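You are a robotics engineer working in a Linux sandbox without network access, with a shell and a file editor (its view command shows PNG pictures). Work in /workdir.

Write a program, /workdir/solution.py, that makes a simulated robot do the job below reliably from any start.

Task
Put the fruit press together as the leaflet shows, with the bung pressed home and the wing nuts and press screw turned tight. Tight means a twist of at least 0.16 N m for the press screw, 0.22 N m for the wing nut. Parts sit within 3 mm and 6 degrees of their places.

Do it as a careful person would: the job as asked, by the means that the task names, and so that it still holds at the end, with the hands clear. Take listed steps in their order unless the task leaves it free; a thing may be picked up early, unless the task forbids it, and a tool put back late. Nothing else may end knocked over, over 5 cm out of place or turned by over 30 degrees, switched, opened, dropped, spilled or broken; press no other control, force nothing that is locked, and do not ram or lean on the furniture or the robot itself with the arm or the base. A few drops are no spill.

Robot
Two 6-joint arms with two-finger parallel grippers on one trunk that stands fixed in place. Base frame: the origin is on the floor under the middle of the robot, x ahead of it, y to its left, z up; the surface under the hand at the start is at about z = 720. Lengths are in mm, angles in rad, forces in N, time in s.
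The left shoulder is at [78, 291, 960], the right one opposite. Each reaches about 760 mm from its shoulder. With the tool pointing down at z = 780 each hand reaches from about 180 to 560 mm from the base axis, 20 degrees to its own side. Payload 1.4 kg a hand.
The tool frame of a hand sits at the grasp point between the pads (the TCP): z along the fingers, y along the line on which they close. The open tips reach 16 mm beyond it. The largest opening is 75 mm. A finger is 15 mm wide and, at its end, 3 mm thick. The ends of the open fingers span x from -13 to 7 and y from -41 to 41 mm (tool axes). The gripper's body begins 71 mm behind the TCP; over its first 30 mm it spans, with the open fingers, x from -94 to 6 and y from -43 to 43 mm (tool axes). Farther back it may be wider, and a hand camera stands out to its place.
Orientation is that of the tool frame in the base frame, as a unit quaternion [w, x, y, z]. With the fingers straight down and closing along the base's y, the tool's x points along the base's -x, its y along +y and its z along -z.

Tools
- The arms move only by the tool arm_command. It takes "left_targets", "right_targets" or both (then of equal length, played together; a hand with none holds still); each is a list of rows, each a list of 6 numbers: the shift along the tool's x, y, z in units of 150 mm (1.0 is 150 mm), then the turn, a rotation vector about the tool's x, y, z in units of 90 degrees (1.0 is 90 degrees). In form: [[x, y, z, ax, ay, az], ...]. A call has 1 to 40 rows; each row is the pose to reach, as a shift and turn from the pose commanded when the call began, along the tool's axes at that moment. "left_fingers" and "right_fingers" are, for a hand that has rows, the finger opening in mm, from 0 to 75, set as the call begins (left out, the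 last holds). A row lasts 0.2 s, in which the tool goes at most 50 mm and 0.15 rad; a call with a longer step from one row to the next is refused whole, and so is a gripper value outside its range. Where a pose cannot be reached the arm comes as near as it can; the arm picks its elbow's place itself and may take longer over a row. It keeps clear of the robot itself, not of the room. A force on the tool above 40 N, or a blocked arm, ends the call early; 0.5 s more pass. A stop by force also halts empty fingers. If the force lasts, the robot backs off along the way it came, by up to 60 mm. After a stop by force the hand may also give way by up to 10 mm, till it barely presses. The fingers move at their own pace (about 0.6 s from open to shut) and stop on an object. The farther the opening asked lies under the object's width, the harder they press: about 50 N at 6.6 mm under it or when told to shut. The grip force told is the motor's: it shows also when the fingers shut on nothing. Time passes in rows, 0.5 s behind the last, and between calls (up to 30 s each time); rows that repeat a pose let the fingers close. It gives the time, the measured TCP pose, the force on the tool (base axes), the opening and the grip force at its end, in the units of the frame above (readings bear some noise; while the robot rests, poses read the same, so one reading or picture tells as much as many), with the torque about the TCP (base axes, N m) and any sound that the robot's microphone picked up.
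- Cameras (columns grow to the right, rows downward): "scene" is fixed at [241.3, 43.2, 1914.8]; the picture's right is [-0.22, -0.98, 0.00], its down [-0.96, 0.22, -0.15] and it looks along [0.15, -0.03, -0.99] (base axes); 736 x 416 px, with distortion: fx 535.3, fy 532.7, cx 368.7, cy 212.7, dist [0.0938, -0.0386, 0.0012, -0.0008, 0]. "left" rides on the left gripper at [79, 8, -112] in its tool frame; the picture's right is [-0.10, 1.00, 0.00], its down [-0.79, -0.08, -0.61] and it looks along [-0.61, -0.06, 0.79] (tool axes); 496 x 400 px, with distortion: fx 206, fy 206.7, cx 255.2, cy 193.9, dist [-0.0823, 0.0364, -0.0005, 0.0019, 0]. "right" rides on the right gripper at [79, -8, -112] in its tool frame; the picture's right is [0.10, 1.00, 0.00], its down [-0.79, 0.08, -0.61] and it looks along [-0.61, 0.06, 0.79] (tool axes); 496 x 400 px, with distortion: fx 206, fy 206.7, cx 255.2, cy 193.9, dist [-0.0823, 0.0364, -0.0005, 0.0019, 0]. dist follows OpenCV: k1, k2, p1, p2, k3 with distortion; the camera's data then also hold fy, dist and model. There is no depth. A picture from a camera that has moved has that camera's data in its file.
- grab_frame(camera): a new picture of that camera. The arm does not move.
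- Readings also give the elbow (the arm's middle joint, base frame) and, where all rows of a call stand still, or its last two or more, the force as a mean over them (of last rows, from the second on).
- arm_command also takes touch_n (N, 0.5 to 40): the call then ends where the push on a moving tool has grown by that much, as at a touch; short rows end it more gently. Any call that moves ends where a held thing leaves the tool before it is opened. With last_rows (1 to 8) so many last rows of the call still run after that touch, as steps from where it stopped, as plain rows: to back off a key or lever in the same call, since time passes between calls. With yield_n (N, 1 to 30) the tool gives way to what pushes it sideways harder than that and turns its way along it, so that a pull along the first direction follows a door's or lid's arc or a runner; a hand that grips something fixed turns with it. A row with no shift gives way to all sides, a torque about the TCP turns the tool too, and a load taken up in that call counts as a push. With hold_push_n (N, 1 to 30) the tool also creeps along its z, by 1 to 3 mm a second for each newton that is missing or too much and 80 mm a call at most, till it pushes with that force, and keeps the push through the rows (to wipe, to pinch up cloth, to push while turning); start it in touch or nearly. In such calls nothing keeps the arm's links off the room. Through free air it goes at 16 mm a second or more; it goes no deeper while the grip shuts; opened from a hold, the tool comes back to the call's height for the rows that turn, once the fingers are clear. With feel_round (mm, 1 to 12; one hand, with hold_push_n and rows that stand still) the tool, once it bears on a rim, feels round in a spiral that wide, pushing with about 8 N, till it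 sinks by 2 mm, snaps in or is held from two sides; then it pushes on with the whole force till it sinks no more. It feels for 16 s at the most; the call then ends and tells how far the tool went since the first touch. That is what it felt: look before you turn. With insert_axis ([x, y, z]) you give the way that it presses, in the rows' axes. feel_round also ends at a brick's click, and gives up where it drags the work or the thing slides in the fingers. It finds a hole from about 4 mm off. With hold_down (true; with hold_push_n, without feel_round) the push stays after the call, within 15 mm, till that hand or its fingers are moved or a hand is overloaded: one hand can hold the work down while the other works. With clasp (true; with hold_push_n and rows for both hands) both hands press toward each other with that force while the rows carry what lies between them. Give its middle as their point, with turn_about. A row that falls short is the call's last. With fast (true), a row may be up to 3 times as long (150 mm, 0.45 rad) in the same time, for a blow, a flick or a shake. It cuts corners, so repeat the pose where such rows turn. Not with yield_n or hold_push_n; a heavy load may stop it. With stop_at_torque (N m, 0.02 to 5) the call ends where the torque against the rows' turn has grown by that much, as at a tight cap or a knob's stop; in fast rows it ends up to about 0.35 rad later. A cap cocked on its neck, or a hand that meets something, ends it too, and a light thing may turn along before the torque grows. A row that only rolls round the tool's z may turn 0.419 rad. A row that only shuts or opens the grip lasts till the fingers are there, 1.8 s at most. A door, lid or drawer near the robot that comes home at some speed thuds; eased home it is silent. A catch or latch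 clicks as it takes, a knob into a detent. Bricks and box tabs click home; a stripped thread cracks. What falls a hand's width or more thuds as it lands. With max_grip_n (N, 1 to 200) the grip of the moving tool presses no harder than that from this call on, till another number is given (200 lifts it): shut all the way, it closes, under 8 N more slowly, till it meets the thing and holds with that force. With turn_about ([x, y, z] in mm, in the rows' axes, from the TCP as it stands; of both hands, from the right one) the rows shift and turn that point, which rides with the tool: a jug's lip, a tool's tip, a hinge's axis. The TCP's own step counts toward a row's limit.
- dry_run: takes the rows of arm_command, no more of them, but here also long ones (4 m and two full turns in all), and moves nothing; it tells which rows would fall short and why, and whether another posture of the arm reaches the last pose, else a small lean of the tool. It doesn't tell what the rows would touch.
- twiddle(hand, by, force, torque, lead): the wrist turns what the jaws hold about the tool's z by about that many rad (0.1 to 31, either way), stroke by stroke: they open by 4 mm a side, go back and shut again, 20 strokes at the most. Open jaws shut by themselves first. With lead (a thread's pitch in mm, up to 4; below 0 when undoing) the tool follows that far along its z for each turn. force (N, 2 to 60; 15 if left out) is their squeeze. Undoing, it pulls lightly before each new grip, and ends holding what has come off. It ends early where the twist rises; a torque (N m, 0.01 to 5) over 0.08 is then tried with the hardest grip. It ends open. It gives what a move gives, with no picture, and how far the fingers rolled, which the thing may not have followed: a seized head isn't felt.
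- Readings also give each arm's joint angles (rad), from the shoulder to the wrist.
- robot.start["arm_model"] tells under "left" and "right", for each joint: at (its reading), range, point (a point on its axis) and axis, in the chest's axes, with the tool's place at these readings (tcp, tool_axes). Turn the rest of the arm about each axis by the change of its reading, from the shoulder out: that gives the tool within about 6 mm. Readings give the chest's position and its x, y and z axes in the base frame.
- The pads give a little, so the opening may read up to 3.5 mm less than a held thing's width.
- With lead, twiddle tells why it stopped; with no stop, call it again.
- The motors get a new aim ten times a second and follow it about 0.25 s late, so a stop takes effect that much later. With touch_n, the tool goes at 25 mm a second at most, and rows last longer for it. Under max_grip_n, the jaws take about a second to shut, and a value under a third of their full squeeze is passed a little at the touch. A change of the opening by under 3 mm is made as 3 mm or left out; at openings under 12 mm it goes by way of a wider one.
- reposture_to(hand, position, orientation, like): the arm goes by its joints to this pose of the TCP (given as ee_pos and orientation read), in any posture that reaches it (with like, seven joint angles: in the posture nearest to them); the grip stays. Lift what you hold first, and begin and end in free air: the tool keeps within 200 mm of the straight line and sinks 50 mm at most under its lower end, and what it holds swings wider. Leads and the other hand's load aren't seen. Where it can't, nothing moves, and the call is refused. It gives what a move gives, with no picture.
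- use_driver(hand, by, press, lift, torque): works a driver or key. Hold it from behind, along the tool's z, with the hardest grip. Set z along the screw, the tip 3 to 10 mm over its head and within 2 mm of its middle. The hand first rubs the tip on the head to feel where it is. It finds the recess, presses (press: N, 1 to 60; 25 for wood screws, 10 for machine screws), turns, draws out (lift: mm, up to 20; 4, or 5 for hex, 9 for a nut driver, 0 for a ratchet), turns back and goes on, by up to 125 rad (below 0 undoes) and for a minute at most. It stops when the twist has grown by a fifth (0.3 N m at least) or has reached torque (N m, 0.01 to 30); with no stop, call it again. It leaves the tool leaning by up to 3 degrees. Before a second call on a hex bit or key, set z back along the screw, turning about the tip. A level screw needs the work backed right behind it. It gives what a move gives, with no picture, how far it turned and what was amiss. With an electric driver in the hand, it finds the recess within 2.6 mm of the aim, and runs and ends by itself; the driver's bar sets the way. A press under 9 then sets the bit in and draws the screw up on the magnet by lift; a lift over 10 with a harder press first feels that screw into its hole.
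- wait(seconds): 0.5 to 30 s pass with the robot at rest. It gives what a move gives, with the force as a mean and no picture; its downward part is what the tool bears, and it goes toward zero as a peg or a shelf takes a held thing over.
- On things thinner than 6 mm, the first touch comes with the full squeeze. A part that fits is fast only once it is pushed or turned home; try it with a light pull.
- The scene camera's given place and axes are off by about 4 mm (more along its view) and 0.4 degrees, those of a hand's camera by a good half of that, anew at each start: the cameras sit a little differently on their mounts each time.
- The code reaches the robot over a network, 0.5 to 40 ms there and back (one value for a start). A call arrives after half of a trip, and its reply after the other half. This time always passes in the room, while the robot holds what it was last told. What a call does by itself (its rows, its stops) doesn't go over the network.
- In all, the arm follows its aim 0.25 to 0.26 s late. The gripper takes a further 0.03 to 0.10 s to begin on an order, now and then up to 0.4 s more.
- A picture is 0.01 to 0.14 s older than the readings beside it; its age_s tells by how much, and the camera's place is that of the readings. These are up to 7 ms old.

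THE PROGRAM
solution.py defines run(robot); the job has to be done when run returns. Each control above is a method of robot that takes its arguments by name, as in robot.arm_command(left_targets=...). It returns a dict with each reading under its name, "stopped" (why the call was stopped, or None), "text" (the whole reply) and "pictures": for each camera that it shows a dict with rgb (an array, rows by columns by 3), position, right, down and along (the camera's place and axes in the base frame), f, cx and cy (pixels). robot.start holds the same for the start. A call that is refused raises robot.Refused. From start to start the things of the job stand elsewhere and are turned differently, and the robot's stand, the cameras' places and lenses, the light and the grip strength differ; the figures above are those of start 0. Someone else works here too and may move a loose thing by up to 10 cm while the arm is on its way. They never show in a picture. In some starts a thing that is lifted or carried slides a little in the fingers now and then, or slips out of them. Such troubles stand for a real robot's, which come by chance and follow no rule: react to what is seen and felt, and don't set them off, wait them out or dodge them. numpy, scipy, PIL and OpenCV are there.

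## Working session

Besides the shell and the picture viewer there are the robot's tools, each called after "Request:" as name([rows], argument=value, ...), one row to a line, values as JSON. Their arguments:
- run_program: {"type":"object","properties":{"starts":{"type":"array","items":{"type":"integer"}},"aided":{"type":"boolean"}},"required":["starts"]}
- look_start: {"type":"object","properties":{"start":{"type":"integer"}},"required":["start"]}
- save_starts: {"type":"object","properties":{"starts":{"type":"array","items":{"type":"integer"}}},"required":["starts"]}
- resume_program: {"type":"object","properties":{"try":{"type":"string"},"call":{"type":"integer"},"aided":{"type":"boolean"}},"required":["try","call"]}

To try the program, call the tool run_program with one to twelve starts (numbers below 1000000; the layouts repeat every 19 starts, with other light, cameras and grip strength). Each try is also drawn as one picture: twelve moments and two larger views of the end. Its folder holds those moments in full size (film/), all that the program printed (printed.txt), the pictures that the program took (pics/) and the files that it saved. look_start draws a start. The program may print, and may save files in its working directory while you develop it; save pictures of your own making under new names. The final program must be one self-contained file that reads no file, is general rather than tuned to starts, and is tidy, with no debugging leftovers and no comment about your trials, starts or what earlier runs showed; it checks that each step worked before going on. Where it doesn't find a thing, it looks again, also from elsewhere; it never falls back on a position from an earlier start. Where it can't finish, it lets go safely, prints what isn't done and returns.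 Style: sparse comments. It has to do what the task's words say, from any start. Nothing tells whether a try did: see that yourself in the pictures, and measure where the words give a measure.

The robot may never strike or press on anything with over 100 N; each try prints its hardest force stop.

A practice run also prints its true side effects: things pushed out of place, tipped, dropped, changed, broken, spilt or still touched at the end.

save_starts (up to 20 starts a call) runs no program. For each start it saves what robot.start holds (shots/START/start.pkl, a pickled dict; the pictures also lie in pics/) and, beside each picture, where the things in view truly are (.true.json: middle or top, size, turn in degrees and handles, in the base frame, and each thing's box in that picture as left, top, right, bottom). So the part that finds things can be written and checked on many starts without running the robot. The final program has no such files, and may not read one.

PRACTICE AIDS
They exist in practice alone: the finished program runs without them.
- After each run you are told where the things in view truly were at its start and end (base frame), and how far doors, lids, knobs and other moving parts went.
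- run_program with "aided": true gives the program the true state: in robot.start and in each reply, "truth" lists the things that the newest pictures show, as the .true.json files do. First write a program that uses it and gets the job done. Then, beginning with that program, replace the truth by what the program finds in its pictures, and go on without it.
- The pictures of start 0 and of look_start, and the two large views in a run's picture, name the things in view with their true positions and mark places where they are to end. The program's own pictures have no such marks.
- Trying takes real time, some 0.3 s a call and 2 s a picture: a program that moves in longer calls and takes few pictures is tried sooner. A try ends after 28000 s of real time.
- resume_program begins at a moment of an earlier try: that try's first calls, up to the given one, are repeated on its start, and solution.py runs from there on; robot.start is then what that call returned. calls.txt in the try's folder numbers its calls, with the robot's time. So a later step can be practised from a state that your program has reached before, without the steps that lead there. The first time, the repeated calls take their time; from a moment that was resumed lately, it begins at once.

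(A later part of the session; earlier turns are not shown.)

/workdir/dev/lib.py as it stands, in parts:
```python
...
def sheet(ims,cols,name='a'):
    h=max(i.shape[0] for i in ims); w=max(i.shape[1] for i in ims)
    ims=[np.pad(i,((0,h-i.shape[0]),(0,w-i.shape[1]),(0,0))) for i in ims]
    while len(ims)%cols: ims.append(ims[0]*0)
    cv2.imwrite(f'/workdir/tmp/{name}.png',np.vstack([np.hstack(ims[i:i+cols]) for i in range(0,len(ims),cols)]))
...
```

```bash
cd /workdir && cat src/h_carry.py
```

```text
# ---------------------------------------------------------------- taking and putting

HOVER, SHUT = 8.0, 1.5
TIP = np.array([2.5, 0, 11.0])


class Carrier(Hands):
    def spot(self, arm, thing):
        """Looks at a thing that is to be taken, and at its neighbours."""
        room, root = self.room, thing.holder or thing
        view = self.look(arm, root)
        hidden = room.hidden(view.eye, carry(thing.pose, thing.part.spots), self.planner.obstacles(thing))
        whole = not thing.part.small or view.inside(view.project(thing.corners), 12).all() and hidden.mean() < 0.5
        if thing.holder:
            room.adjust([view], {thing: spread(0.7, 0.7, 0.5, 1.5, 1.5, 2)}, reaches=(2, 1.5))
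            if thing.holder is self.rack and room.agreement([view], thing)[0] < 0.25:
                room.tip(view, thing)
        elif whole and thing.part.small and len(thing.part.rests) > 1:
            room.reconsider(view, thing, 0.25)
        elif whole and thing.part.alike:
            room.refine([view], thing)
        fit, count = room.agreement([view], thing)
        dbg("  spot", thing, fit, count, room.tint([view], thing))
        dbg_view(room, view)
        place = thing.middle
        for other in room.known():
            if other.holder is None and other not in (self.base, self.leaflet):
                if np.linalg.norm(other.middle - place) < 130 + other.part.size and room.absent(view, other):
                    dbg("  absent", other)
                    other.lose()
        if thing.found and count > 20 and fit < 0.25:
            thing.lose()
        if self.lost():
            raise Failed(f"the {self.lost()[0].part.name} is not where it was")

    def clear_above(self, thing, tool, gap):
        """By how much the tool must rise to have its fingers just above the thing."""
        return float(np.clip(thing.corners[:, 2].max() + 10 - carry(tool, fingertips(gap))[:, 2].min(), 10, 45))

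    def grip(self, arm, thing, grasp, width, pinch=False):
        """Goes down on the thing and shuts the fingers; a pinch is gentle, and of any width."""
        rise, opening = Stop(thing.pose).rise, width + (PINCH_SPARE if pinch else SPARE)
        self.trying = arm, thing.pose @ grasp
        self.travel(arm, arm.solve(shift(z=rise) @ thing.pose @ grasp), opening)
        close = self.clear_above(thing, thing.pose @ grasp, opening)
        for height in (close, 0):
            planned = thing.pose @ grasp
            self.spot(arm, thing)
            goal = thing.pose @ grasp
            cramped = self.planner.crowd_cost(arm, goal[None], np.array([opening]), Stop(thing.pose), [thing], -1.0)
            if cramped[0] >= NO_WAY or np.abs(displacement(planned, goal) * np.repeat([1, 40], 3)).max() > 10:
                self.trying = None
                raise Failed(f"the {thing.part.name} lies otherwise")
            if not height:
                arm.settle(shift(z=close) @ goal, 1.2, TIP)
            arm.line(shift(z=height) @ goal, 20 if height else 8, free=bool(height))
        arm.settle(goal, 1.0, TIP, 2, free=False)
        dbg("  at grasp", arm.miss(goal))
        low = carry(goal, fingertips(opening))[:, 2].min() - thing.corners[:, 2].min()
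        if thing.part.slim and low < 5:
            arm.follow(arm.solve(pose(p=np.outer([0.5, 1], -(low + 2) * UP)) @ goal), (TIP, -1.0 * UP), False)
            dbg("  on table", arm.miss(goal), low)
            arm.fingers(0, max_grip_n=12 if pinch else 200)
        error = offset(inv(arm.pose) @ goal) * [1, 0, 1, 0, 1, 0]
        arm.relax(0, max_grip_n=12 if pinch else 200)
        dbg("  gap", arm.gap, width, arm.miss(goal))
        if arm.gap < SHUT or not pinch and not -5 < arm.gap - width < 2.5:
            arm.fingers(opening)
            raise Failed(f"the {thing.part.name} was missed")
        thing.hand_to(arm, nudge(error) @ inv(grasp))
        arm.cargo, arm.held_gap, arm.held_at, arm.held_as, arm.mishaps = thing, arm.gap, arm.pose, thing.local, 0

    def take(self, arm, thing, grasp, width, pinch=False):
        aside, rise = self.planner.way_out(thing), Stop(thing.pose).rise
        self.grip(arm, thing, grasp, width, pinch)
        if aside.any():
            dbg("  aside", aside)
            arm.line(pose(p=aside) @ arm.pose, 8, free=False)
        arm.line(shift(z=rise) @ arm.pose, 15, free=False)

    def make_way(self, thing, plan):
        """Sets aside a loose part without which the plan can be made. Tells whether there was one."""
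        places = {other: other.local for other in self.room.known()
                  if other.holder is None and other.part.holds and other is not thing and other not in self.waiting}
        for other in places:
            other.local = None
        best = plan()
        for other in sorted(places, key=lambda other: -other.part.size) if best else []:
            other.local = places[other]
            still = plan()
            best, other.local = still or best, other.local if still else None
        blockers = [other for other in places if other.local is None] if best else []
        for other in places:
            other.local = places[other]
        if blockers:
            dbg("MAKE WAY", blockers[0])
            self.waiting.append(thing)
            keep_off = [thing.middle, best[-1].where[:3, 3], self.base.middle]
            self.place(blockers[0], self.planner.set_downs(blockers[0], keep_off))
            self.waiting.pop()
        return bool(blockers)

    def rake(self, thing):
        """Pushes a thing along the table with a stave. It has to be looked for afterwards."""
        staves = sorted((stave for stave in self.staves if stave.holder is self.rack),
                        key=lambda stave: np.linalg.norm(stave.middle - self.base.middle))
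        for stave, (start, way) in ((stave, rake) for stave in staves[:4] for rake in self.planner.rakes(thing, stave)[:8]):
            stop, pocket = Stop(inv(self.base.pose) @ start, self.base, 36), Stop(stave.local, self.rack, 25)
            taste = functools.partial(self.planner.way_cost, stop, way)
            if self.planner.plan(stave, [stop], (), taste):
                break
        else:
            thing.lose()
            raise Failed(f"no way to take the {thing.part.name}")
        dbg("RAKE", start, way)
        arm, stop, goal = self.bring(stave, [stop], (), taste)
        self.lower(arm, goal, stop.entry)
        arm.line(pose(p=way) @ goal, 5, free=False)
        dbg("  raked", arm.miss(pose(p=way) @ goal, arm.foot))
        arm.line(pose(p=stop.rise * UP - 8 * unit(way)) @ arm.pose, 12, free=False)
        thing.put(pose(p=way) @ thing.pose)
        thing.lose()
        self.place(stave, [pocket])

    def shove(self, thing):
        """Takes a thing that can't be taken properly by any hold to a better place."""
        slim, planner = thing.part.slim, self.planner
        stops = planner.set_downs(thing) if slim else planner.roomier(thing)
        plan = planner.plan(thing, stops, rough=True)
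        if plan:
            _, arm, grasp, width, stop = plan
            (self.take if slim else self.grip)(arm, thing, grasp, width, pinch=slim)
            self.put_down(arm, stop, slim)
        elif not self.make_way(thing, lambda: planner.plan(thing, stops, rough=True)):
            self.rake(thing)
        self.find()

    def put_down(self, arm, stop, lifted=True):
        """Sets down what the hand holds, however it sits in the fingers. It has to be looked for afterwards."""
        thing, goal = arm.cargo, stop.where @ inv(arm.cargo.local)
        if lifted:
            self.travel(arm, arm.solve(shift(z=stop.rise) @ goal))
        arm.line(goal, 10, free=False)
        self.release(arm, stop)
        thing.lose()

    def put_aside(self, arm):
        """Sets down what the hand holds, in the open if it can, else where it was taken."""
        thing = arm.cargo
        taken = arm.held_at @ thing.local
        plan = self.planner.plan(thing, [Stop(place) for place in self.planner.free_places(thing, taken)])
        self.put_down(arm, plan[-1] if plan else Stop(taken))

    def inspect(self, arm, view, knocked):
        """Fits the held thing to the view. It may have slid down in the fingers, or also have swung or turned there."""
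        room, thing, best = self.room, arm.cargo, (-1, None)
        down, before = unit(-arm.pose[2, :3] * [1, 0, 1]), thing.local
        drops = pose(p=np.outer(np.arange(14), down))
        guesses = [(drops @ thing.local, 2.5, 0.8), (drops @ arm.held_as, 2.5, 0.8)]
        if knocked or thing.part.rocks:
            drop, swing = grid(np.arange(-3, 14), span(30, 1.5)).T
            pivot = TIP if thing in self.staves else np.zeros(3)
            guesses.append((pose(ry(swing), pivot + np.outer(drop, down)) @ pose(p=-pivot) @ arm.held_as, 0, 3.8))
        if thing.part.skews:
            drop, skew, x, y = grid(np.arange(0, 8, 1.5), span(5, 0.5), span(3, 1), span(1.5, 0.75)).T
            moves = pose(turn(np.outer(np.radians(skew), down)), np.outer(drop, down) + np.c_[x, y, 0 * x])
            guesses.append((moves @ arm.held_as, 0, 0.8))
        for places, head_start, ay in guesses:
            thing.local = places[0] if head_start else before
            room.choose([view], thing, arm.pose @ places, 1.0, head_start)
            room.adjust([view], {thing: spread_about(arm.pose, thing.pose, x=1.2, y=1, z=1.2, ax=1, ay=ay, az=1)})
            fit, count = room.agreement([view], thing)
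            dbg("    guess", offset(thing.local @ inv(arm.held_as)) * np.repeat([1, 57.3], 3), fit, count)
            if fit > 1.15 * best[0] + 3 / (count + 1):
                best = fit, thing.local
        thing.local = best[1]
        dbg("  in hand", offset(thing.local @ inv(before)) * np.repeat([1, 57.3], 3), best[0], fit, count)
        dbg_view(room, view)
        slid = np.linalg.norm((thing.local - arm.held_as)[:3, 3])
        if thing in self.staves and not knocked and slid > 4 and best[0] < 0.52:
            self.inspect(arm, view, True)

    def sight(self, arm, stop, knocked=False):
        """Looks at the held thing and its place together; gives the tool's pose that puts it there."""
        self.inspect(arm, self.look(arm, stop.on), knocked or arm.mishaps > 0)
        goal = stop.where @ inv(arm.cargo.local)
        cramped = self.planner.crowd_cost(arm, goal[None], np.array([arm.gap]), stop, [arm.cargo], -4.0)[0]
        if cramped >= NO_WAY or arm.margin(arm.solve(shift(z=stop.entry + HOVER) @ goal)) < 0:
            raise Failed(f"the {arm.cargo.part.name} can't be put there as it is held")
        return goal

    def approach(self, arm, stop):
        """Brings the held thing to just above the place where it enters."""
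        top, above = shift(z=stop.rise) @ stop.where @ inv(arm.cargo.local), shift(z=stop.entry + HOVER)
        self.trying = arm, stop.where @ inv(arm.cargo.local)
        self.travel(arm, arm.solve(top if stop.peek is None else pose(p=stop.peek) @ top))
        goal = self.sight(arm, stop)
        if stop.peek is not None or np.linalg.norm(displacement(top, goal)[3:]) > 0.15:
            arm.line(shift(z=stop.rise) @ goal, 12)
        arm.line(above @ goal, 12)
        for _ in range(3 if stop.on else 0):
            goal = self.sight(arm, stop)
            if arm.miss(above @ goal, arm.foot)[2] > HOVER - 2:
                arm.line(shift(z=HOVER + 4) @ arm.pose, 8, free=False)
            dbg("  off", arm.miss(above @ goal, arm.foot))
            near = np.linalg.norm(arm.miss(goal, arm.foot)[:2]) < 4
            arm.settle(above @ goal, 0.7, arm.foot)
            if near:
                break
        dbg("  settled", arm.miss(above @ goal, arm.foot))
        return goal

    def wiggle(self, arm, goal, radius, push=2.0, stretch=1.0):
        """Takes the foot of the held thing round a circle, or an oval along the line of sight, bearing down lightly."""
        circle = at_height(ngon(radius, 8) * [1, stretch], 0) @ rz(heading(goal[:3, 1])).T
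        arm.follow(arm.solve(pose(p=np.r_[circle, 0.6 * circle, [[0, 0, 0]]]) @ goal), (arm.foot, -push * UP), False)

    def lower(self, arm, goal, entry):
        """Lowers the held thing into its place, feeling round where it catches, or at least till it can be let go."""
        radii, drift = [1.2, 2, 2, 3, 3, 4, 2.5, 1.5], np.zeros(3)
        left = -arm.miss(goal, arm.foot)[2]
        if not entry:
            arm.line(goal, 5, free=False)
            return arm.follow(arm.solve(pose(p=np.outer([-2, -4, -6], UP)) @ goal), (arm.foot, -0.5 * UP), False, 2)
        while left > 2.5:
            if np.linalg.norm(arm.miss(goal, arm.foot)[:2]) > 9:
                raise Failed(f"the {arm.cargo.part.name} went astray")
            height = max(left - (HOVER + 10 if left > entry else 20), -2)
            arm.line(pose(p=drift + height * UP) @ goal, 5 if left > entry else 8, free=False)
            left = -arm.miss(goal, arm.foot)[2]
            dbg("  lower", height, arm.miss(goal, arm.foot), arm.force)
            caught = left
            while left > max(height, 0) + 3.2 and left > caught - 4:
                slid = max(carry(arm.pose, arm.held_as[:3, 3])[2] - arm.cargo.pose[2, 3], 0)
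                deep = left + slid < entry - max(8, entry / 6)
                if not radii and deep and np.linalg.norm(arm.miss(goal, arm.foot)[:2]) < 5.5:
                    return
                if not radii:
                    raise Failed(f"the {arm.cargo.part.name} doesn't go in")
                radius, on_rim = radii.pop(0), left > entry - 4
                if on_rim:
                    drift[:2] = np.clip(drift + 0.6 * arm.miss(goal, arm.foot), -6, 6)[:2]
                centre = pose(p=drift + max(left - 4, -2) * UP) @ goal
                self.wiggle(arm, centre, radius, stretch=1.8 if on_rim and radius > 2 else 1)
                left = -arm.miss(goal, arm.foot)[2]
                dbg("  wiggle", arm.miss(goal, arm.foot), arm.force)
            if height < 0 and left < 3.2:
                return
            drift[:] = 0

    def back_out(self, arm, thing):
        """Draws the open fingers out from under the thing, if they are there."""
        hand, back = arm.balls(arm.q, arm.gap)[:-13], -unit(arm.pose[:3, 2] * [1, 1, 0])
        lifts = np.outer(np.arange(0, 40, 3), [0, 0, 1, 0])[:, None]
        for distance in range(0, 60, 3):
            room = self.room.clearance(hand + lifts + np.r_[distance * back, 0], [thing], floor=False).min()
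            if room > (7 if distance else -2.5):
                break
        if distance:
            dbg("  back out", distance)
            arm.line(pose(p=distance * back) @ arm.pose, 6, free=False)

    def release(self, arm, stop, sure=False):
        """Lets go and, unless sure of it, looks whether the thing sits in its seat."""
        thing = arm.cargo
        arm.relax()
        arm.cargo, aside = None, (thing.pose - stop.where)[:3, 3] * [1, 1, 0] * (stop.on is None)
        thing.put(pose(p=aside) @ (stop.where if stop.lands is None else stop.lands), stop.on)
        arm.fingers(arm.gap + stop.spare + 1.5)
        self.back_out(arm, thing)
        top = shift(z=stop.rise) @ arm.pose
        arm.line(shift(z=self.clear_above(thing, arm.pose, arm.gap) + 8) @ arm.pose, 8, free=False)
        if stop.on and not sure:
            self.check(self.look(arm, stop.on), thing, stop.entry)
        arm.line(top, 20, free=False)

    def empty_hands(self, keep=None):
        """Puts back what the hands hold, but for the thing to keep."""
        for arm in self.arms:
            if arm.cargo not in (None, keep):
                self.put_aside(arm)
                self.find()

    def bring(self, thing, goals, middles=(), taste=None):
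        """Carries the thing to just above one of the goals, if need be putting it down to take it anew."""
        self.empty_hands(thing)
        for _ in range(7):
            self.need(thing)
            plan = self.planner.plan(thing, goals, middles, taste)
            if plan is None:
                if thing.holder in self.arms:
                    self.empty_hands()
                elif not self.make_way(thing, lambda: self.planner.plan(thing, goals, middles, taste)):
                    self.shove(thing)
                continue
            _, arm, grasp, width, stop = plan
            if arm.cargo is None:
                self.take(arm, thing, grasp, width)
            goal = self.approach(arm, stop)
            if stop in goals:
                return arm, stop, goal
            self.lower(arm, goal, stop.entry)
            self.release(arm, stop)
        raise Failed(f"the {thing.part.name} can't be taken the right way")

    def place(self, thing, goals, middles=(), taste=None):
        if any(goal.holds(thing) for goal in goals):
            return
        arm, stop, goal = self.bring(thing, goals, middles, taste)
        self.lower(arm, goal, stop.entry)
        self.release(arm, stop)

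    def check(self, view, thing, entry):
        """Makes sure that a thing sits in its place, and not above or beside it."""
        room, seat, results = self.room, thing.pose, []
        for shifts in ([[0, 0, 0]], np.outer(np.arange(5, entry + 12, 1.5), UP)):
            room.choose([view], thing, pose(p=shifts) @ seat, 1.0)
            room.adjust([view], {thing: spread(0.7, 0.7, 1.5, 1.5, 1.5, 1)})
            fit, count = room.agreement([view], *room.family(thing.holder))
            results.append((*room.agreement([view], thing), fit * (count + 3), room.evidence(view, thing), thing.pose))
            dbg("PLACED", thing, offset(inv(seat) @ thing.pose) * np.repeat([1, 57.3], 3), *room.agreement([view], thing))
            thing.put(seat, thing.holder)
        dbg_view(room, view)
        (fit, count, hits, *seated), (high_fit, _, high_hits, *raised) = results
        dbg("  hits", hits, high_hits)
        evidence, where = raised if high_fit > 1.15 * fit + 3 / (count + 1) and high_hits > hits + 1 else seated
        if evidence < (0.6 if thing.part.broad and count > 70 else 0.4):
            thing.lose()
            raise Failed(f"the {thing.part.name} is not in its place")
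        if where[2, 3] > seat[2, 3] + 4:
            thing.put(where, thing.holder)
            raise Failed(f"the {thing.part.name} is not seated")

    def withdraw(self):
        """After a mishap: takes the hands straight up, and puts down what is badly held."""
        for arm in self.arms:
            low = carry(arm.pose, fingertips(arm.gap))[:, 2].min()
            if arm.cargo and arm.gap < SHUT:
                arm.cargo.lose()
                arm.cargo = None
            if not arm.cargo and arm.gap > SHUT and arm.squeeze > 5:
                arm.relax(arm.gap + 12)
            if arm.cargo:
                low = min(low, arm.cargo.corners[:, 2].min())
            if low < ABOVE_ALL - 10:
                arm.line(shift(z=ABOVE_ALL - low) @ arm.pose, 15, free=False)
            arm.mishaps += 1
            if arm.cargo and (abs(arm.gap - arm.held_gap) > 4 or arm.mishaps > 3):
                self.put_aside(arm)

    def attempt(self, step, *details):
        """Does a step; after a mishap, again and by preference in another way."""
        self.planner.shunned = []
        for tries_left in range(19, -1, -1):
            try:
                self.trying, self.waiting = None, []
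                self.withdraw()
                self.find()
                return step(*details)
            except Exception as why:
                dbg("FAILED", why, "" if isinstance(why, Failed) else "CRASH " + __import__("traceback").format_exc())
                self.planner.shunned += [self.trying] if self.trying else []
                for thing in self.room.things:
                    thing.sought = False
                if not tries_left:
                    raise
```

```bash
cd /workdir && cat src/j_steps.py; cat dev/lib.py
```

```text
# ---------------------------------------------------------------- the leaflet's steps

STAGES = ["bung", "strainer disc", "basket cage", "staves", "press ram", "cross beam", "wing nuts", "press screw"]


def upright_hand(arm, tools):
    return np.maximum(np.degrees(np.arccos(np.clip(-tools[:, 2, 2], -1, 1))) - 45, 0) / 15


class Job(Turner):
    def fit_bung(self):
        self.need(self.bung)
        goals = [Stop(pose(rz(yaw), (DRAIN, 0, FLOOR - 7.2)), self.base, 7.2) for yaw in (0, 120, 240)]
        arm, stop, goal = self.bring(self.bung, goals, self.planner.lay_downs(self.bung))
        snapped = self.press(arm, self.enter(arm, stop, goal))
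        self.release(arm, stop, snapped)
        if not snapped:
            raise Failed("the bung doesn't snap home")

    def fit_strainer(self):
        self.place(self.strainer, [Stop(pose(rz(yaw), (0, 0, FLOOR)), self.base, 18) for yaw in (0, 120, 240)])

    def fit_cage(self):
        """Takes the cage down a little off centre, to clear the bung, and then onto the pins."""
        goals = [Stop(pose(rz(yaw), (0, 0, FLOOR)), self.base, 25) for yaw in (90, -90)]
        if any(goal.holds(self.cage) for goal in goals):
            return
        arm, stop, goal = self.bring(self.cage, goals)
        aside = pose(p=3.5 * self.base.pose[:3, 0]) @ goal
        arm.settle(shift(z=stop.entry + HOVER) @ aside, 0.7, arm.foot)
        arm.line(shift(z=20) @ aside, 5, free=False)
        arm.settle(shift(z=20) @ goal, 0.7, arm.foot, 2, free=False)
        dbg("  past bung", arm.miss(goal, arm.foot))
        self.lower(arm, goal, 17)
        self.release(arm, stop)

    def slot_order(self):
        """The slots that take a stave by its narrow sides come first, while there is room beside them."""
        way = unit((self.cage.middle - self.right.chain.shoulder)[:2])
        along = [(self.cage.pose @ slot)[:2, 0] @ way for slot in SLOTS]
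        return [SLOTS[k] for k in np.argsort([-abs(a) - 0.01 * a for a in along])]

    def pick_end(self, stave, plan):
        """Takes that end of a fallen stave for its top which gives the better plan."""
        ends, costs = [stave.pose, stave.pose @ pose(ry(180), 98 * UP)], []
        for stave.local in ends:
            costs.append((plan() or [NO_WAY])[0])
        stave.local = ends[np.argmin(costs)]

    def fit_stave(self, slot):
        seat = self.cage.pose @ slot
        goals = [Stop(shift(z=drop) @ slot @ pose(rz(yaw)), self.cage, 72 - drop, seat @ pose(rz(yaw)), cost, 6)
                 for drop, cost in ((0, 0), (8, 0.3), (18, 1.5)) for yaw in (0, 180)]
        staves = [stave for stave in self.staves if stave.found]
        loose = [stave for stave in staves
                 if stave.holder is not self.cage or np.linalg.norm((stave.pose - seat)[:2, 3]) < 10]
        if not loose:
            raise Failed("a stave was not found")
        pockets = [Stop(pocket, self.rack, 25) for pocket in POCKETS
                   if all(np.linalg.norm((self.rack.pose @ pocket - stave.pose)[:3, 3]) > 15 for stave in loose)]
        if sum(stave.holder is self.rack for stave in loose) > 1:
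            # A fallen stave that no hand gets at waits till the rack is out of the way.
            loose = [stave for stave in loose if stave.holder or self.planner.at_hand(stave)]
        for stave in sorted(loose, key=lambda stave: (stave.holder is None, stave.holder is not self.cage)):
            if stave.holder is not self.rack:
                middles = pockets + (self.planner.set_downs(stave) if slant(stave.resting) > 45 else [])
                if stave.holder is None:
                    self.pick_end(stave, lambda: self.planner.plan(stave, goals, middles, upright_hand))
                return self.place(stave, goals, middles, upright_hand)
        dbg("SLOT", heading(seat[:3, 0]))
        dbg_quiet(True)
        for middles in ([], pockets):
            plans = [self.planner.plan(stave, goals, middles, upright_hand) for stave in loose]
            costs = [plan[0] if plan else NO_WAY for plan in plans]
            if min(costs) < 4.6:
                break
        dbg_quiet(False)
        far = [np.linalg.norm(stave.middle - self.right.chain.shoulder) for stave in loose]
        self.place(loose[np.argmin(costs - 0.004 * np.array(far))], goals, pockets, upright_hand)

    def off_centre(self, ram):
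        """Looks into the basket, from above or else from two sides; tells how far the ram is from the middle."""
        room, middle, cage = self.room, self.base.pose @ shift(z=FLOOR + 20), self.cage.local
        top, views = carry(middle, 88 * UP), []
        for _ in range(2):
            arm = self.vantage(top, (130, 160, 190), arms=[view.mount.other for view in views])
            if arm is None:
                break
            views.append(self.look(arm, self.base))
            room.choose(views, ram, pose(p=grid(span(6, 1), span(6, 1), span(1, 1))) @ middle, 1.0)
            room.adjust(views, {ram: spread(2, 2, 0.7), self.cage: spread(1, 1, 0.1, az=1)}, [self.base], (2, 1.5, 1.5))
            dbg("  ram at", (ram.pose - middle)[:3, 3], *room.agreement(views, ram), "cage", (self.cage.local - cage)[:3, 3], arm, tilt_of(arm.pose))
            dbg_view(room, views[-1])
            self.cage.local = cage
            if unit(views[0].eye - top)[2] > 0.9 and room.agreement(views, ram)[0] > 0.65:
                break
        if not views:
            raise Failed("the basket can't be looked into")
        return (ram.pose - middle)[:3, 3] * [1, 1, 0]

    def fit_ram(self):
        """Lowers the ram into the basket. It has play there, and is shifted till it stands in the middle."""
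        ram, goals = self.ram, [Stop(pose(rz(yaw), (0, 0, FLOOR + 20)), self.base, 78) for yaw in (0, 120, 240)]
        self.need(ram)
        if ram.holder is not self.base or ram.pose[2, 3] > goals[0].where[2, 3] + 4:
            self.place(ram, goals, (), upright_hand)
        for within in (1.4, 1.4, 1.7, 2.0, 2.3):
            error, seen = self.off_centre(ram), ram.pose
            if np.linalg.norm(error) < within:
                return
            plan = self.planner.plan(ram, goals, (), upright_hand)
            if plan is None:
                raise Failed("no way to take the press ram")
            _, arm, grasp, width, stop = plan
            self.grip(arm, ram, grasp, width)
            ram.local[::2, 3] = (inv(arm.pose) @ seen)[::2, 3]
            goal = pose(p=(stop.where - ram.pose)[:3, 3] * [1, 1, 0]) @ arm.pose
            dbg("  shift", arm.miss(goal))
            arm.line(shift(z=4) @ arm.pose, 4, free=False)
            arm.settle(shift(z=4) @ goal, 0.6, arm.foot)
            arm.line(goal, 4, free=False)
            arm.settle(goal, 0.7, arm.foot, 2, free=False)
            dbg("  shifted", arm.miss(goal, arm.foot))
            self.release(arm, stop, sure=True)
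        raise Failed("the press ram is off centre")

    def stand_nut(self, nut):
        """Stands a nut on its foot in the open. Let go at a slant, it tips onto its foot."""
        for _ in range(6):
            self.need(nut)
            if slant(nut.resting) < 10:
                return
            goals = [Stop(place @ pose(rx(side * lean), 8.4 * np.sin(np.radians(lean)) * UP),
                          lands=place, cost=cost, spare=spare, back=lean)
                     for place in self.planner.free_places(nut, np.eye(4)) for side in (-1, 1)
                     for lean, cost, spare in ((0, 0, 12), (20, 0.25, 12), (30, 0.55, 12), (36, 1.5, 4.5))]
            self.place(nut, goals, self.planner.lay_downs(nut))
            nut.lose()
            self.find()
        raise Failed("the wing nut doesn't stand")

    def fit_beam(self):
        self.place(self.beam, [Stop(pose(rz(yaw), (0, 0, SHOULDER)), self.base, STUD_TOP - SHOULDER, peek=(-45, 0, 0))
                               for yaw in (90, -90)])

    def fit_nut(self, side):
        """Winds a nut onto the stud on this side; the two nuts are alike."""
        def order(nut):
            if not nut.found:
                return 2, 0
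            if nut.holder is self.base:
                return (-2 if side * nut.local[1, 3] > 0 else 3), 0
            return -(nut.holder in self.arms), np.linalg.norm(nut.middle - goals[0].where[:3, 3])

        goals = [Stop(pose(rz(yaw), (0, side * POST, STUD_TOP - 11)), self.base, 11) for yaw in range(0, 360, 15)]
        nut = min(self.nuts, key=order)
        self.need(nut)
        if nut.holder is not self.base:
            self.stand_nut(nut)
            arm, stop, goal = self.bring(nut, goals, self.planner.set_downs(nut), upright_hand)
            self.enter(arm, stop, goal)
            self.release(arm, stop)
        self.wind(nut, TABLE + BEAM_TOP)

    def fit_screw(self):
        if self.screw.holder is not self.base:
            goals = [Stop(pose(rz(yaw), (0, 0, SHOULDER - 10.5)), self.base, 36.5) for yaw in range(0, 360, 15)]
            arm, stop, goal = self.bring(self.screw, goals, (), upright_hand)
            self.enter(arm, stop, goal)
            self.release(arm, stop)
        self.crank(self.screw, TABLE + FLOOR + 108)

    def steps(self):
        """What is to be done, in the leaflet's order: the stage, a step and its details."""
        yield "bung", self.fit_bung
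        yield "strainer disc", self.fit_strainer
        yield "basket cage", self.fit_cage
        for slot in self.slot_order():
            yield "staves", self.fit_stave, slot
        yield "press ram", self.fit_ram
        for nut in self.nuts:
            yield "cross beam", self.stand_nut, nut
        yield "cross beam", self.fit_beam
        for side in (1, -1):
            yield "wing nuts", self.fit_nut, side
        yield "press screw", self.fit_screw

    def clear_off(self):
        """Puts back whatever is still held, and takes the hands away."""
        for _ in range(3):
            try:
                self.withdraw()
                for arm in self.arms:
                    if arm.cargo:
                        self.put_aside(arm)
                    self.park(arm)
                return
            except Failed as why:
                print(f"While clearing off, {why}.")


def run(robot):
    job, stage = Job(robot), STAGES[0]
    try:
        job.survey()
        dbg_save(job, "survey")
        for stage, *step in job.steps():
            job.attempt(*step)
            dbg_save(job, stage)
        print("The press is put together.")
    except Exception as why:
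        dbg("CRASH", __import__("traceback").format_exc())
        print(f"Stopped, as {why}. Not done: {', '.join(STAGES[STAGES.index(stage):])}.")
    job.clear_off()
import sys,glob,pickle,os,time
os.environ['OMP_NUM_THREADS']=os.environ['OPENBLAS_NUM_THREADS']='1'
for f in sorted(glob.glob('/workdir/src/*.py'))+['/workdir/dev/debug.py']: exec(compile(open(f).read(),f,'exec'))
DEV['dir']='/workdir/tmp'
def sheet(ims,cols,name='a'):
    h=max(i.shape[0] for i in ims); w=max(i.shape[1] for i in ims)
    ims=[np.pad(i,((0,h-i.shape[0]),(0,w-i.shape[1]),(0,0))) for i in ims]
    while len(ims)%cols: ims.append(ims[0]*0)
    cv2.imwrite(f'/workdir/tmp/{name}.png',np.vstack([np.hstack(ims[i:i+cols]) for i in range(0,len(ims),cols)]))
class End(BaseException): pass
def folder(run,start='*'): return glob.glob(f'/workdir/runs/{int(run):03d}_start{start}')[0]
class Replay:
    class Refused(Exception): pass
    def __init__(s,run,start='*',until=1e9):
        s.f=open(folder(run,start)+'/tape.pkl','rb'); s.start=pickle.load(s.f); s.until=until; DEV.update(n=0,calls=0,t=0.)
    def __getattr__(s,name):
        def call(**k):
            if DEV['calls']>=s.until: raise End('until')
            try: n,_,r=pickle.load(s.f)
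            except EOFError: raise End('tape out')
            if n!=name: raise End(f'diverged at {DEV["calls"]}: {name} for {n}')
            DEV['calls']+=1; DEV['n']+=name=='grab_frame'; DEV['t']=r.get('time',DEV['t']); return r
        return call
def tape(run,start='*'):
    f=open(folder(run,start)+'/tape.pkl','rb'); out=[('start',{},pickle.load(f))]
    while True:
        try: out.append(pickle.load(f))
        except EOFError: return out
def plot(curves,w=260,h=260,dots=True,title=''):
    im=np.full((h,w,3),255,np.uint8); A=np.vstack([np.c_[x,y] for x,y in curves]); lo,hi=A.min(0),A.max(0); hi=hi+1e-6
    f=lambda x,y: np.int32((np.c_[x,y]-lo)/(hi-lo)*[w-20,-(h-34)]+[10,h-16])
    if lo[1]<0<hi[1]: cv2.polylines(im,[f([lo[0],hi[0]],[0,0])],False,(200,200,200))
    for (x,y),c in zip(curves,itertools.cycle([(200,0,0),(0,0,220),(0,150,0),(0,150,200),(150,0,150),(0,0,0)])):
        if dots!='only': cv2.polylines(im,[f(x,y)],False,c,1,cv2.LINE_AA)
        if dots:
            for p in f(x,y): cv2.circle(im,tuple(p),1,c,-1)
    cv2.putText(im,'%s y %.2f..%.2f'%(title,lo[1],hi[1]),(2,12),0,.4,(0,0,0)); cv2.putText(im,'x %.2f..%.2f'%(lo[0],hi[0]),(2,h-3),0,.4,(0,0,0)); return im
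import io,contextlib,types
def replay(run,st,until=1e9,hook=None):
    """Runs the run's own solution.py on its tape; returns its module namespace with ['H']."""
    G={}; exec(compile(open(folder(run,st)+'/solution.py').read(),'sol','exec'),G)
    R=Replay(run,st,until); G['DEV']=DEV; DEV['log']=io.StringIO(); G['Tap']=lambda r:r; G['save_state']=lambda h,*a:G.update(H=h)
    G['dbg_view']=lambda room,v,text='': hook and hook(G,room,v)
    try: G['run'](R)
    except (End,Exception) as e: print("replay end:",e)
    DEV['log']=None; return G
def job(run,st,name=None):
    h=Job(Replay(run,st))
    if name: load_state(h,name if '/' in name else folder(run,st)+'/'+name+'.pkl')
    return h
def snaps(run,st):
    """Yields (n, job, view) with the state as it was at each dbg_view."""
    f=f'/workdir/tmp/v{run}_{st}.pkl'
    if not os.path.exists(f): os.system(f'cd /workdir/dev; python3 snaps.py {run} {st} >/dev/null')
    h=job(run,st); th=h.room.things; ref=lambda x: None if x is None else getattr(h,x) if isinstance(x,str) else th[x]
    for s in pickle.load(open(f,'rb')):
        for t,(l,o) in zip(th,s['things']): t.local,t.holder=l,ref(o)
        h.room.area=WORK_AREA[:2]+around(h.base.middle,510)[2:]
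        for a,d in zip(h.arms,s['arms']): vars(a).update(d); a.cargo=ref(a.cargo)
        v=View.__new__(View); vars(v).update(s['view']); v.mount=getattr(h,s['side']); v.maps={}; v.rgb=s['rgb'].astype(np.float32); v.root=np.sqrt(v.rgb+10); v.n=s['n']
        yield s['n'],h,v
RUNS={s:r for r,ss in ((22,(0,1,3,4,5,6)),(23,(7,8,9,10,11,13)),(24,(14,15,16,17,18)),(21,(2,12))) for s in ss}
def assemble(h):
    b=h.base; h.strainer.put(b.pose@shift(z=FLOOR),b); h.cage.put(b.pose@pose(rz(90),(0,0,FLOOR)),b)
    for s,slot in zip(h.staves,SLOTS): s.put(h.cage.pose@slot,h.cage)
    h.ram.put(b.pose@shift(z=FLOOR+20),b); h.beam.put(b.pose@pose(rz(90),(0,0,SHOULDER)),b); h.bung.put(b.pose@shift(DRAIN,0,FLOOR-7.2),b)
def topview(h,x=(250,780),y=(-480,330),sc=.55,text='',extra=()):
    im=np.full((int((x[1]-x[0])*sc),int((y[1]-y[0])*sc),3),235,np.uint8)
    f=lambda P: np.int32(np.c_[(y[1]-P[:,1])*sc,(x[1]-P[:,0])*sc]*8)
    col=dict(steel=(170,170,170),cream=(255,60,60),brown=(60,90,130),wood=(90,170,220),red=(40,40,200),brass=(0,160,0),black=(0,0,0))
    S=[(carry(t.pose,s),t) for t in h.room.known() for s in t.part.solids]
    for P,t in sorted(S,key=lambda a:a[0][:,2].max()+1000*(a[1].part.size<30)):
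        c=col[t.part.colour] if t is not h.leaflet else (200,220,220)
        if t is h.base and P[:,2].max()<TABLE+18: c=(120,120,200)
        if t is h.base and P[:,2].max()>TABLE+36: c=(70,70,70)
        if t is h.base and 18<P[:,2].max()-TABLE<27: cv2.polylines(im,[cv2.convexHull(f(P))],True,c,1,cv2.LINE_AA,3); continue
        cv2.fillConvexPoly(im,cv2.convexHull(f(P)),c,cv2.LINE_AA,3)
    for P,c in extra: cv2.polylines(im,[f(np.array(P))],False,c,1,cv2.LINE_AA,3)
    cv2.putText(im,str(text),(3,16),0,.6,(0,0,0),2); return im
def frames(h,run,st,wanted):
    """Yields (n, view) from a tape, with the arms as they were read."""
    f=open(folder(run,st)+'/tape.pkl','rb'); pickle.load(f); n=0
    while n<max(wanted):
        name,k,r=pickle.load(f)
        if name=='grab_frame':
            n+=1
            if n in wanted:
                side=k['camera']; arm=None if side=='scene' else getattr(h,side)
                if arm: arm.correction=np.eye(4)
                v=h.view(r['pictures'][side],arm); v.n=n; yield n,v
        else:
            for a in h.arms:
                if a.side+'_joint angles' in r: a.note(r)
def pic(h,run,st,n,gap=75):
    """A View from a run's pics/ folder (no tape)."""
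    import json
    f=glob.glob(folder(run,st)+'/pics/%03d_*.png'%n)[0]; side=f.split('_')[-1][:-4]
    j=f[:-4]+'.json'
    p=json.load(open(j if os.path.exists(j) else folder(run,st)+'/pics/000_scene.json')); p['rgb']=cv2.imread(f)[...,::-1].copy()
    arm=None if side=='scene' else getattr(h,side)
    if arm: arm.correction=np.eye(4); arm.motors=arm.chain.ik(camera_pose(p)@inv(arm.lens)); arm.slack=np.zeros(6); arm.gap=gap
    v=h.view(p,arm); v.n=n; return v
```

```bash
cd /workdir && ls runs/079_start92/pics | grep png | tail -24 | tr '\n' ' '; cat > dev/t130.py <<'E'
from lib import *
fs=sorted(glob.glob('/workdir/runs/079_start92/pics/*_left.png'))[-20:]
ims=[]
for f in fs[::1][:12]:
    im=cv2.imread(f)[::-1,::-1].copy(); cv2.putText(im,os.path.basename(f),(5,20),0,.7,(0,255,255),2); ims.append(cv2.resize(im,None,fx=.8,fy=.8))
sheet(ims,4)
E
cd dev && python3 t130.py; cat ../src/f_plan.py
```

```text
658_left.png 666_left.png 669_left.png 680_left.png 683_left.png 686_left.png 688_left.png 691_left.png 693_left.png 696_left.png 698_left.png 701_left.png 703_left.png 705_left.png 707_left.png 709_left.png 713_left.png 715_left.png 718_left.png 720_left.png 723_left.png 725_left.png 728_left.png 730_left.png 

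# ---------------------------------------------------------------- planning

# Where on the pads a part is taken (tool x and z), and what that costs.
BITES = ((-2, 3, 0.0), (0, 8, 0.15), (3, 11.5, 0.5), (0, 11.5, 0.5))
NO_WAY = 1e3
ABOVE_ALL = TABLE + 135
NEAR_EDGE = 300.0
SPARE, PINCH_SPARE = 14.0, 9.0


def fingertips(gap):
    """The corners of the fingers' ends and of the gripper's body, in the tool frame."""
    half = np.asarray(gap, float)[..., None, None] / 2
    corners = np.array([[8, 2, 16], [-5, 2, 16], [-94, 26, -48.0]]) + half * [0, 1, 0]
    return np.concatenate([corners, corners * [1, -1, 1]], -2)


def grasps_of(part, holds, room, arm):
    """All ways to take a part by these holds: tool poses in its frame, widths and costs."""
    poses, widths, costs = [], [], []
    spins = pose(pointing(0, np.arange(-180, 180, 5.0)))
    for (frame, width, cost), flip, (x, z, extra) in itertools.product(holds, (0, 180), BITES):
        ways = frame @ pose(rz(flip)) @ spins @ shift(-x, 0, -z)
        hand = arm.hand_balls(width + 10)
        balls = np.concatenate([carry(ways, hand[:, :3]), np.tile(hand[:, 3:], (len(ways), 1, 1))], -1)
        ways = ways[room.clearance(balls, [Thing(part, np.eye(4))], 4, floor=False) > 2.9]
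        poses += list(ways)
        widths += [width] * len(ways)
        costs += [cost + extra] * len(ways)
    return np.array(poses), np.array(widths), np.array(costs)


def pinches_of(thing):
    """Ways to pinch a slim thing anyhow as it lies, also with the hand leaned sideways."""
    yaw, lean, tilt = grid(np.arange(0, 360, 7.5), (-30, -20, -10, 0, 10, 20, 30), np.arange(-30, 60, 5)).T
    points = (carry(thing.pose, np.r_[thing.part.corners, thing.part.points]) - thing.middle) @ rz(yaw)
    points *= np.abs(points[..., :1]) < 22
    low, high = points.min(1), points.max(1)
    widths, centres = (high - low)[:, 1], thing.middle + (rz(yaw) @ (low + high)[..., None])[..., 0] / 2
    tools = pose(rz(yaw) @ rx(lean) @ pointing(0, tilt), centres) @ shift(-1.5, 0, -11.5)
    lift = thing.corners[:, 2].min() + 2 - carry(tools, fingertips(widths + PINCH_SPARE))[..., 2].min(1)
    tools[:, 2, 3] += np.maximum(lift, 0)
    costs, usable = (widths - widths.min()) / 25 + (lean / 40) ** 2 + np.maximum(lift, 0) / 6, (lift < 7) & (widths < 62)
    return inv(thing.pose) @ tools[usable], widths[usable], costs[usable]


class Stop:
    """A pose in which a part is put down or taken up. It is reached from above, the last way (entry) in touch."""

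    def __init__(self, local, on=None, entry=0.0, lands=None, cost=0.0, spare=8.0, peek=None, back=0.0):
        self.local, self.on, self.entry, self.cost, self.spare = local, on, entry, cost, spare
        self.lands, self.peek, self.back = lands, peek, back

    @property
    def where(self):
        return self.local if self.on is None else self.on.pose @ self.local

    def holds(self, thing):
        """Whether the thing is here already."""
        if not thing.found or self.on is None or thing.holder is not self.on:
            return False
        error = (thing.pose - (self.where if self.lands is None else self.lands))[:3, 3]
        return np.linalg.norm(error[:2]) < 2 and error[2] < 3 and slant(thing.pose) < 5

    @property
    def rise(self):
        return max(self.entry + 24, ABOVE_ALL - self.where[2, 3])


class Planner:
    def __init__(self, room):
        self.room, self.grasps, self.shunned = room, {}, []
        trunk = Part("trunk", None, 0, 0)
        trunk.slab(*2 * (TRUNK[:2] + 9), 0, TRUNK[2] - TABLE, 0, 0)
        self.fixtures = [Thing(trunk.finish(), on_table(0, 0))]

    def obstacles(self, *apart):
        return [thing for thing in self.room.known() if thing not in apart] + self.fixtures

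    def clearance(self, arm, q, gap):
        """How far the arm and its load keep from all things, and from the height to which any loose thing reaches."""
        balls = arm.balls(q, gap)[..., :-13, :]
        links = arm.link_balls(q)[..., 5:, :]
        if arm.cargo:
            part = arm.cargo.part
            points = carry(arm.tool(q) @ arm.cargo.local, np.r_[part.corners, part.spots])
            balls = np.concatenate([balls, np.concatenate([points, 0 * points[..., :1]], -1)], -2)
        balls = np.concatenate([balls, links], -2)
        above = (balls[..., 2] - balls[..., 3]).min(-1) - ABOVE_ALL + 45
        return np.minimum(self.room.clearance(balls, self.obstacles(arm.cargo), 30.0), above)

    def route(self, arm, goal, gap):
        """Corners of a way in joint space that keeps off everything."""
        start, lift = arm.q, np.array([0, -1, 0, 1, 0, 0.0])
        low, high = arm.chain.limits.T + [[0.08], [-0.08]]
        rooms = self.clearance(arm, np.array([start, goal]), gap)
        ends = arm.chain.fk(np.array([start, goal]))

        def clear(corners, most):
            for a, b in zip([start, *corners], corners):
                path = np.linspace(a, b, int(np.abs(b - a).max() / 0.05) + 3)
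                apart = np.linalg.norm(arm.chain.fk(path)[:, None, :2, 3] - ends[:, :2, 3], axis=-1)
                need = np.minimum((rooms - 2 + 0.15 * apart).min(1), most)
                if (self.clearance(arm, path, gap) < need).any():
                    return False
            return True

        def length(corners):
            return np.linalg.norm(np.diff([start, *corners], axis=0) * [3, 3, 2, 1, 1, 0.7], axis=1).sum()

        def climbs(q):
            straight = arm.chain.ik(pose(p=np.outer([40, 80, 120], UP)) @ arm.chain.fk(q))
            steps = [[]] + [list(straight[:k + 1]) for k in np.flatnonzero(arm.margin(straight) > 0.03)]
            return steps + [way + [np.clip([q, *way][-1] + by * lift, low, high)] for way in steps[:3] for by in (0.12, 0.3)]

        rng, ups, downs = np.random.default_rng(0), climbs(start), [way[::-1] + [goal] for way in climbs(goal)]
        ways = sorted((up + down for up in ups for down in downs), key=length)
        detours = 0.35 * lift + rng.normal(0, [0.25, 0.25, 0.3, 0.4, 0.3, 0.5], (120, 6))
        middles = np.clip((start + goal) / 2 + detours, low, high)
        ways += sorted((ups[rng.integers(len(ups))] + [q] + downs[rng.integers(len(downs))]
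                        for q in middles[middles[:, 2] > 0.5]), key=length)
        for most, corners in itertools.product((22, 10), ways):
            if clear(corners, most):
                return corners
        raise Failed("no free way for the arm")

    def way_out(self, thing):
        """The least shift along the table after which the thing can be lifted past what overhangs it."""
        points, others = carry(thing.pose, thing.part.points), self.obstacles(thing)
        if thing.holder is None:
            for distance in (0, 8, 16, 24, 32, 40):
                shifts = at_height(ngon(distance, 12), 0)
                lifts = (points + shifts[:, None])[:, None] + np.outer(np.arange(3, 45, 8), UP)[:, None]
                rooms = [self.room.room_at(lift.reshape(-1, 3), others) for lift in lifts[:12 if distance else 1]]
                if max(rooms) > (3 if distance else 0):
                    return shifts[np.argmax(rooms)]
        return np.zeros(3)

    def slides(self, thing, farthest):
        """For each direction, the shifts along the table that are open to the thing, with the room that they gain."""
        points, others = carry(thing.pose, thing.part.points), self.obstacles(thing)
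        first = self.room.room_at(points, others)
        for direction in at_height(ngon(1, 24), 0):
            steps = []
            for way in np.outer(np.arange(8, farthest + 1, 8), direction):
                room = self.room.room_at(points + way, others)
                if room < min(first - 1, 3) or thing.middle[0] + way[0] < NEAR_EDGE:
                    break
                steps.append((min(room, 25) - first - 0.1 * np.linalg.norm(way), way))
            if steps:
                yield steps

    def roomier(self, thing):
        """Places close by with more room, to which the thing can be slid."""
        steps = sorted(itertools.chain(*self.slides(thing, 40)), key=lambda step: -step[0])
        return [Stop(pose(p=way) @ thing.pose) for _, way in steps[:3]]

    def at_hand(self, thing):
        """Whether a hand can take the thing anyhow as it lies."""
        return self.plan(thing, [Stop(thing.pose)], rough=True) is not None

    def rakes(self, thing, stave):
        """How an upright stave can shift the thing to more room, best first: its first pose and its way."""
        options, others = [], self.obstacles(thing, stave)
        for steps, aside in itertools.product(self.slides(thing, 96), (0, -4, 4, -7, 7)):
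            ahead = unit(steps[0][1])
            start = thing.middle + ahead * (((thing.corners - thing.middle) @ ahead).min() - 13)
            start = pose(rz(heading(ahead)), np.r_[start[:2], thing.corners[:, 2].min() + 3]) @ shift(y=aside)
            for gain, way in [(0, -8 * ahead), (0, 0 * ahead), *steps]:
                if self.room.room_at(carry(start, stave.part.points) + way + 8 * ahead, others) < 2.5:
                    break
                options.append((gain - 0.2 * abs(aside), start, way + 8 * ahead))
        return [option[1:] for option in sorted(options, key=lambda option: -option[0]) if option[0] > 4]

    def way_cost(self, stop, way, arm, tools):
        """What it costs to go on along the table from these tool poses."""
        cost = np.zeros(len(tools))
        for moved in (pose(p=way) @ tools, pose(p=way / 2) @ tools):
            cost += self.reach_cost(arm, moved, stop.rise)
            free = cost < NO_WAY
            if free.any():
                cost[free] += self.crowd_cost(arm, moved[free], np.full(free.sum(), 20), stop, [])
        return cost

    def free_places(self, thing, lie, step=45, keep_off=()):
        """For each turn of the thing, lying so, its poses on the open table that suit the one arm, the other and both."""
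        y0, y1 = self.room.area[2:]
        spots = at_height(grid(np.arange(NEAR_EDGE + 20, 520, 20), np.arange(y0 + 120, y1 - 120, 20)), TABLE + 20)
        shoulders = np.array([[arm.chain.shoulder] for arm in self.room.arms])
        reaches = np.abs(np.linalg.norm((spots - shoulders)[..., :2], axis=2) - 340)
        lie = lie if thing.part.small else levelled(lie)
        lie = pose(p=-np.r_[carry(lie, thing.part.middle)[:2], carry(lie, thing.part.corners)[:, 2].min()]) @ lie
        bulk = thing.part.middle + grid(*(span(half, 30) for half in thing.part.halves))
        footprint, places = np.unique((carry(lie, bulk) * [1, 1, 0]).round(), axis=0), []
        for yaw in range(0, 360, step):
            points = spots[:, None] + footprint @ rz(yaw).T
            rooms = self.room.clearance(np.dstack([points, 0 * points[..., 0]]), self.obstacles(thing), 95, floor=False)
            usable = (rooms > 25) & (points[..., 0].min(1) > NEAR_EDGE)
            for point in keep_off:
                rooms -= 3 * np.maximum(170 - np.linalg.norm((points - point)[..., :2], axis=2).min(1), 0)
            best = {np.argmax(np.where(usable, rooms - 0.3 * reach, -np.inf)) for reach in (*reaches, reaches.max(0))}
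            places += [on_table(*spots[k, :2], yaw) @ lie for k in best if usable[k]]
        return places

    def set_downs(self, thing, keep_off=()):
        return [Stop(place) for place in self.free_places(thing, thing.resting, 45, keep_off)]

    def lay_downs(self, thing):
        return [Stop(place, spare=12) for place in self.free_places(thing, thing.part.rests[-1][0], 30)]

    def reach_cost(self, arm, tools, rise):
        cost = 0.0
        for height in (0, rise):
            margin = arm.margin(arm.solve(shift(z=height) @ tools, exact=False))
            cost = np.maximum(cost, np.where(margin < 0.07, NO_WAY, 4 * np.maximum(0.35 - margin, 0) ** 2 / 0.35))
        return cost

    def crowd_cost(self, arm, tools, gaps, stop, apart, least=1.0):
        """What the nearness of other things costs on the way back and up from these tool poses, and for the view."""
        cost, heights = np.zeros(len(tools)), np.r_[0, np.arange(12, stop.rise + 20, 25).clip(None, stop.rise)]
        for back, height in itertools.product(np.unique([0, stop.back]), heights):
            open_ = np.flatnonzero(cost < NO_WAY)
            if len(open_):
                lifted = pose(p=height * UP - back * unit(tools[open_, :3, 2] * [1, 1, 0])) @ tools[open_]
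                balls = arm.balls(arm.solve(lifted, exact=False), gaps[open_], lifted)
                room = self.room.clearance(np.delete(balls, np.s_[-13:-8], 1), self.obstacles(*apart), 20, floor=False)
                floor = (balls[..., 2] - balls[..., 3]).min(1) - TABLE
                price = 1.5 * (1 - room / 20) ** 3 + np.maximum(1 - floor / 4, 0)
                cost[open_] = np.maximum(cost[open_], np.where((room < least) | (floor < 1.5 * (least - 1)), NO_WAY, price))
        ahead = carry(shift(z=25) @ tools @ arm.lens, [[0, 0, 30]])
        view = self.room.clearance(np.dstack([ahead, 0 * ahead[..., 0]]), self.obstacles(*apart), 45, floor=False)
        return cost + 1.5 * (1 - view / 45)

    def plan(self, thing, goals, middles=(), taste=None, rough=False):
        """The first carry of the cheapest chain of carries: its cost, arm, grasp, width and where it ends."""
        part, arms, pinched = thing.part, self.room.arms, rough and thing.part.slim
        if (part, rough) not in self.grasps:
            self.grasps[part, rough] = grasps_of(part, part.holds + part.pinches * rough, self.room, arms[0])
        poses, widths, costs = pinches_of(thing) if pinched else self.grasps[part, rough]
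        holder = thing.holder if thing.holder in arms else None
        if holder:
            poses, widths, costs = np.r_[poses, [inv(thing.local)]], np.r_[widths, holder.gap + 2], np.r_[costs, 0]
        n = len(poses)
        stops = [Stop(thing.pose, spare=PINCH_SPARE if pinched else SPARE), *middles, *goals]
        ends = np.arange(len(stops)) > len(middles)
        puts = [stop.where for stop in stops]
        takes = [where if stop.lands is None else stop.lands for stop, where in zip(stops, puts)]
        edge = np.array([[8, 0, 16, 1], [-5, 0, 16, 1], [-94, 0, -48, 1], [100, 0, -125, 1.0]]).T

        def first_guess(where, stop):
            tools = where @ poses
            above = (tools[:, 2] @ edge).min(1) > TABLE - 0.5
            cost = np.full((len(arms), n), NO_WAY)
            for row, arm in zip(cost, arms):
                row[above] = self.reach_cost(arm, tools[above], stop.rise)
                for tool in [tool for user, tool in self.shunned if user is arm]:
                    near = np.linalg.norm(tools[:, :3, 3] - tool[:3, 3], axis=1) < 20
                    row += 0.7 * near * ((tools[:, :3, :3] * tool[:3, :3]).sum((1, 2)) > 2.9)
            return cost.ravel()

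        table = np.full((2, len(stops), len(arms) * n), NO_WAY)
        for i, stop in enumerate(stops):
            if i:
                table[1, i] = first_guess(puts[i], stop) + stop.cost
            if i and not ends[i]:
                table[0, i] = table[1, i] - stop.cost if stop.lands is None else first_guess(takes[i], stop)
            elif i and taste:
                table[1, i] += np.concatenate([taste(arm, puts[i] @ poses) for arm in arms])
        if not holder:
            table[0, 0] = first_guess(takes[0], stops[0])
        checked = table >= NO_WAY
        if holder:
            table[0, 1:, n - 1::n] = NO_WAY
            table[0, 0, arms.index(holder) * n + n - 1] = 0
        holding = np.tile(costs, len(arms)) + 2.0
        for _ in range(400):
            reached, chains = np.where(np.arange(len(stops)), NO_WAY, 0.0), []
            for _ in range(3 if middles else 1):
                lifted = reached[:, None] + table[0]
                held = lifted.min(0) + holding
                total = held + table[1]
                reached = total.min(1)
                chains.append((np.where(ends, reached, 2 * NO_WAY), total, lifted))
            last = int(np.argmin([chain[0].min() for chain in chains]))
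            cost, i = chains[last][0].min(), chains[last][0].argmin()
            if cost >= NO_WAY:
                return None
            sure = True
            for _, total, lifted in chains[last::-1]:
                g, end = total[i].argmin(), i
                i = lifted[:, g].argmin()
                merit = lifted[i] + holding + table[1, end]
                for side, row in ((0, i), (1, end)):
                    if not checked[side, row, g]:
                        sure = False
                        batch = np.argsort(np.where(checked[side, row], 2 * NO_WAY, merit))[:120]
                        batch = batch[~checked[side, row, batch] & (merit[batch] < NO_WAY)]
                        checked[side, row, batch] = True
                        for k, arm in enumerate(arms):
                            own = batch[batch // n == k]
                            tools = (takes, puts)[side][row] @ poses[own % n]
                            gaps = widths[own % n] + (stops[row].spare if side else stops[0].spare)
                            table[side, row, own] += self.crowd_cost(arm, tools, gaps, stops[row], [thing])
            if sure:
                dbg("plan", thing.part.name, float(cost), "carries", last + 1, arms[g // n], "tilts", tilt_of(takes[0] @ poses[g % n]), tilt_of(puts[end] @ poses[g % n]), "width", widths[g % n], "to", puts[end])
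                return cost, arms[g // n], poses[g % n], widths[g % n], stops[end]
        return None
```

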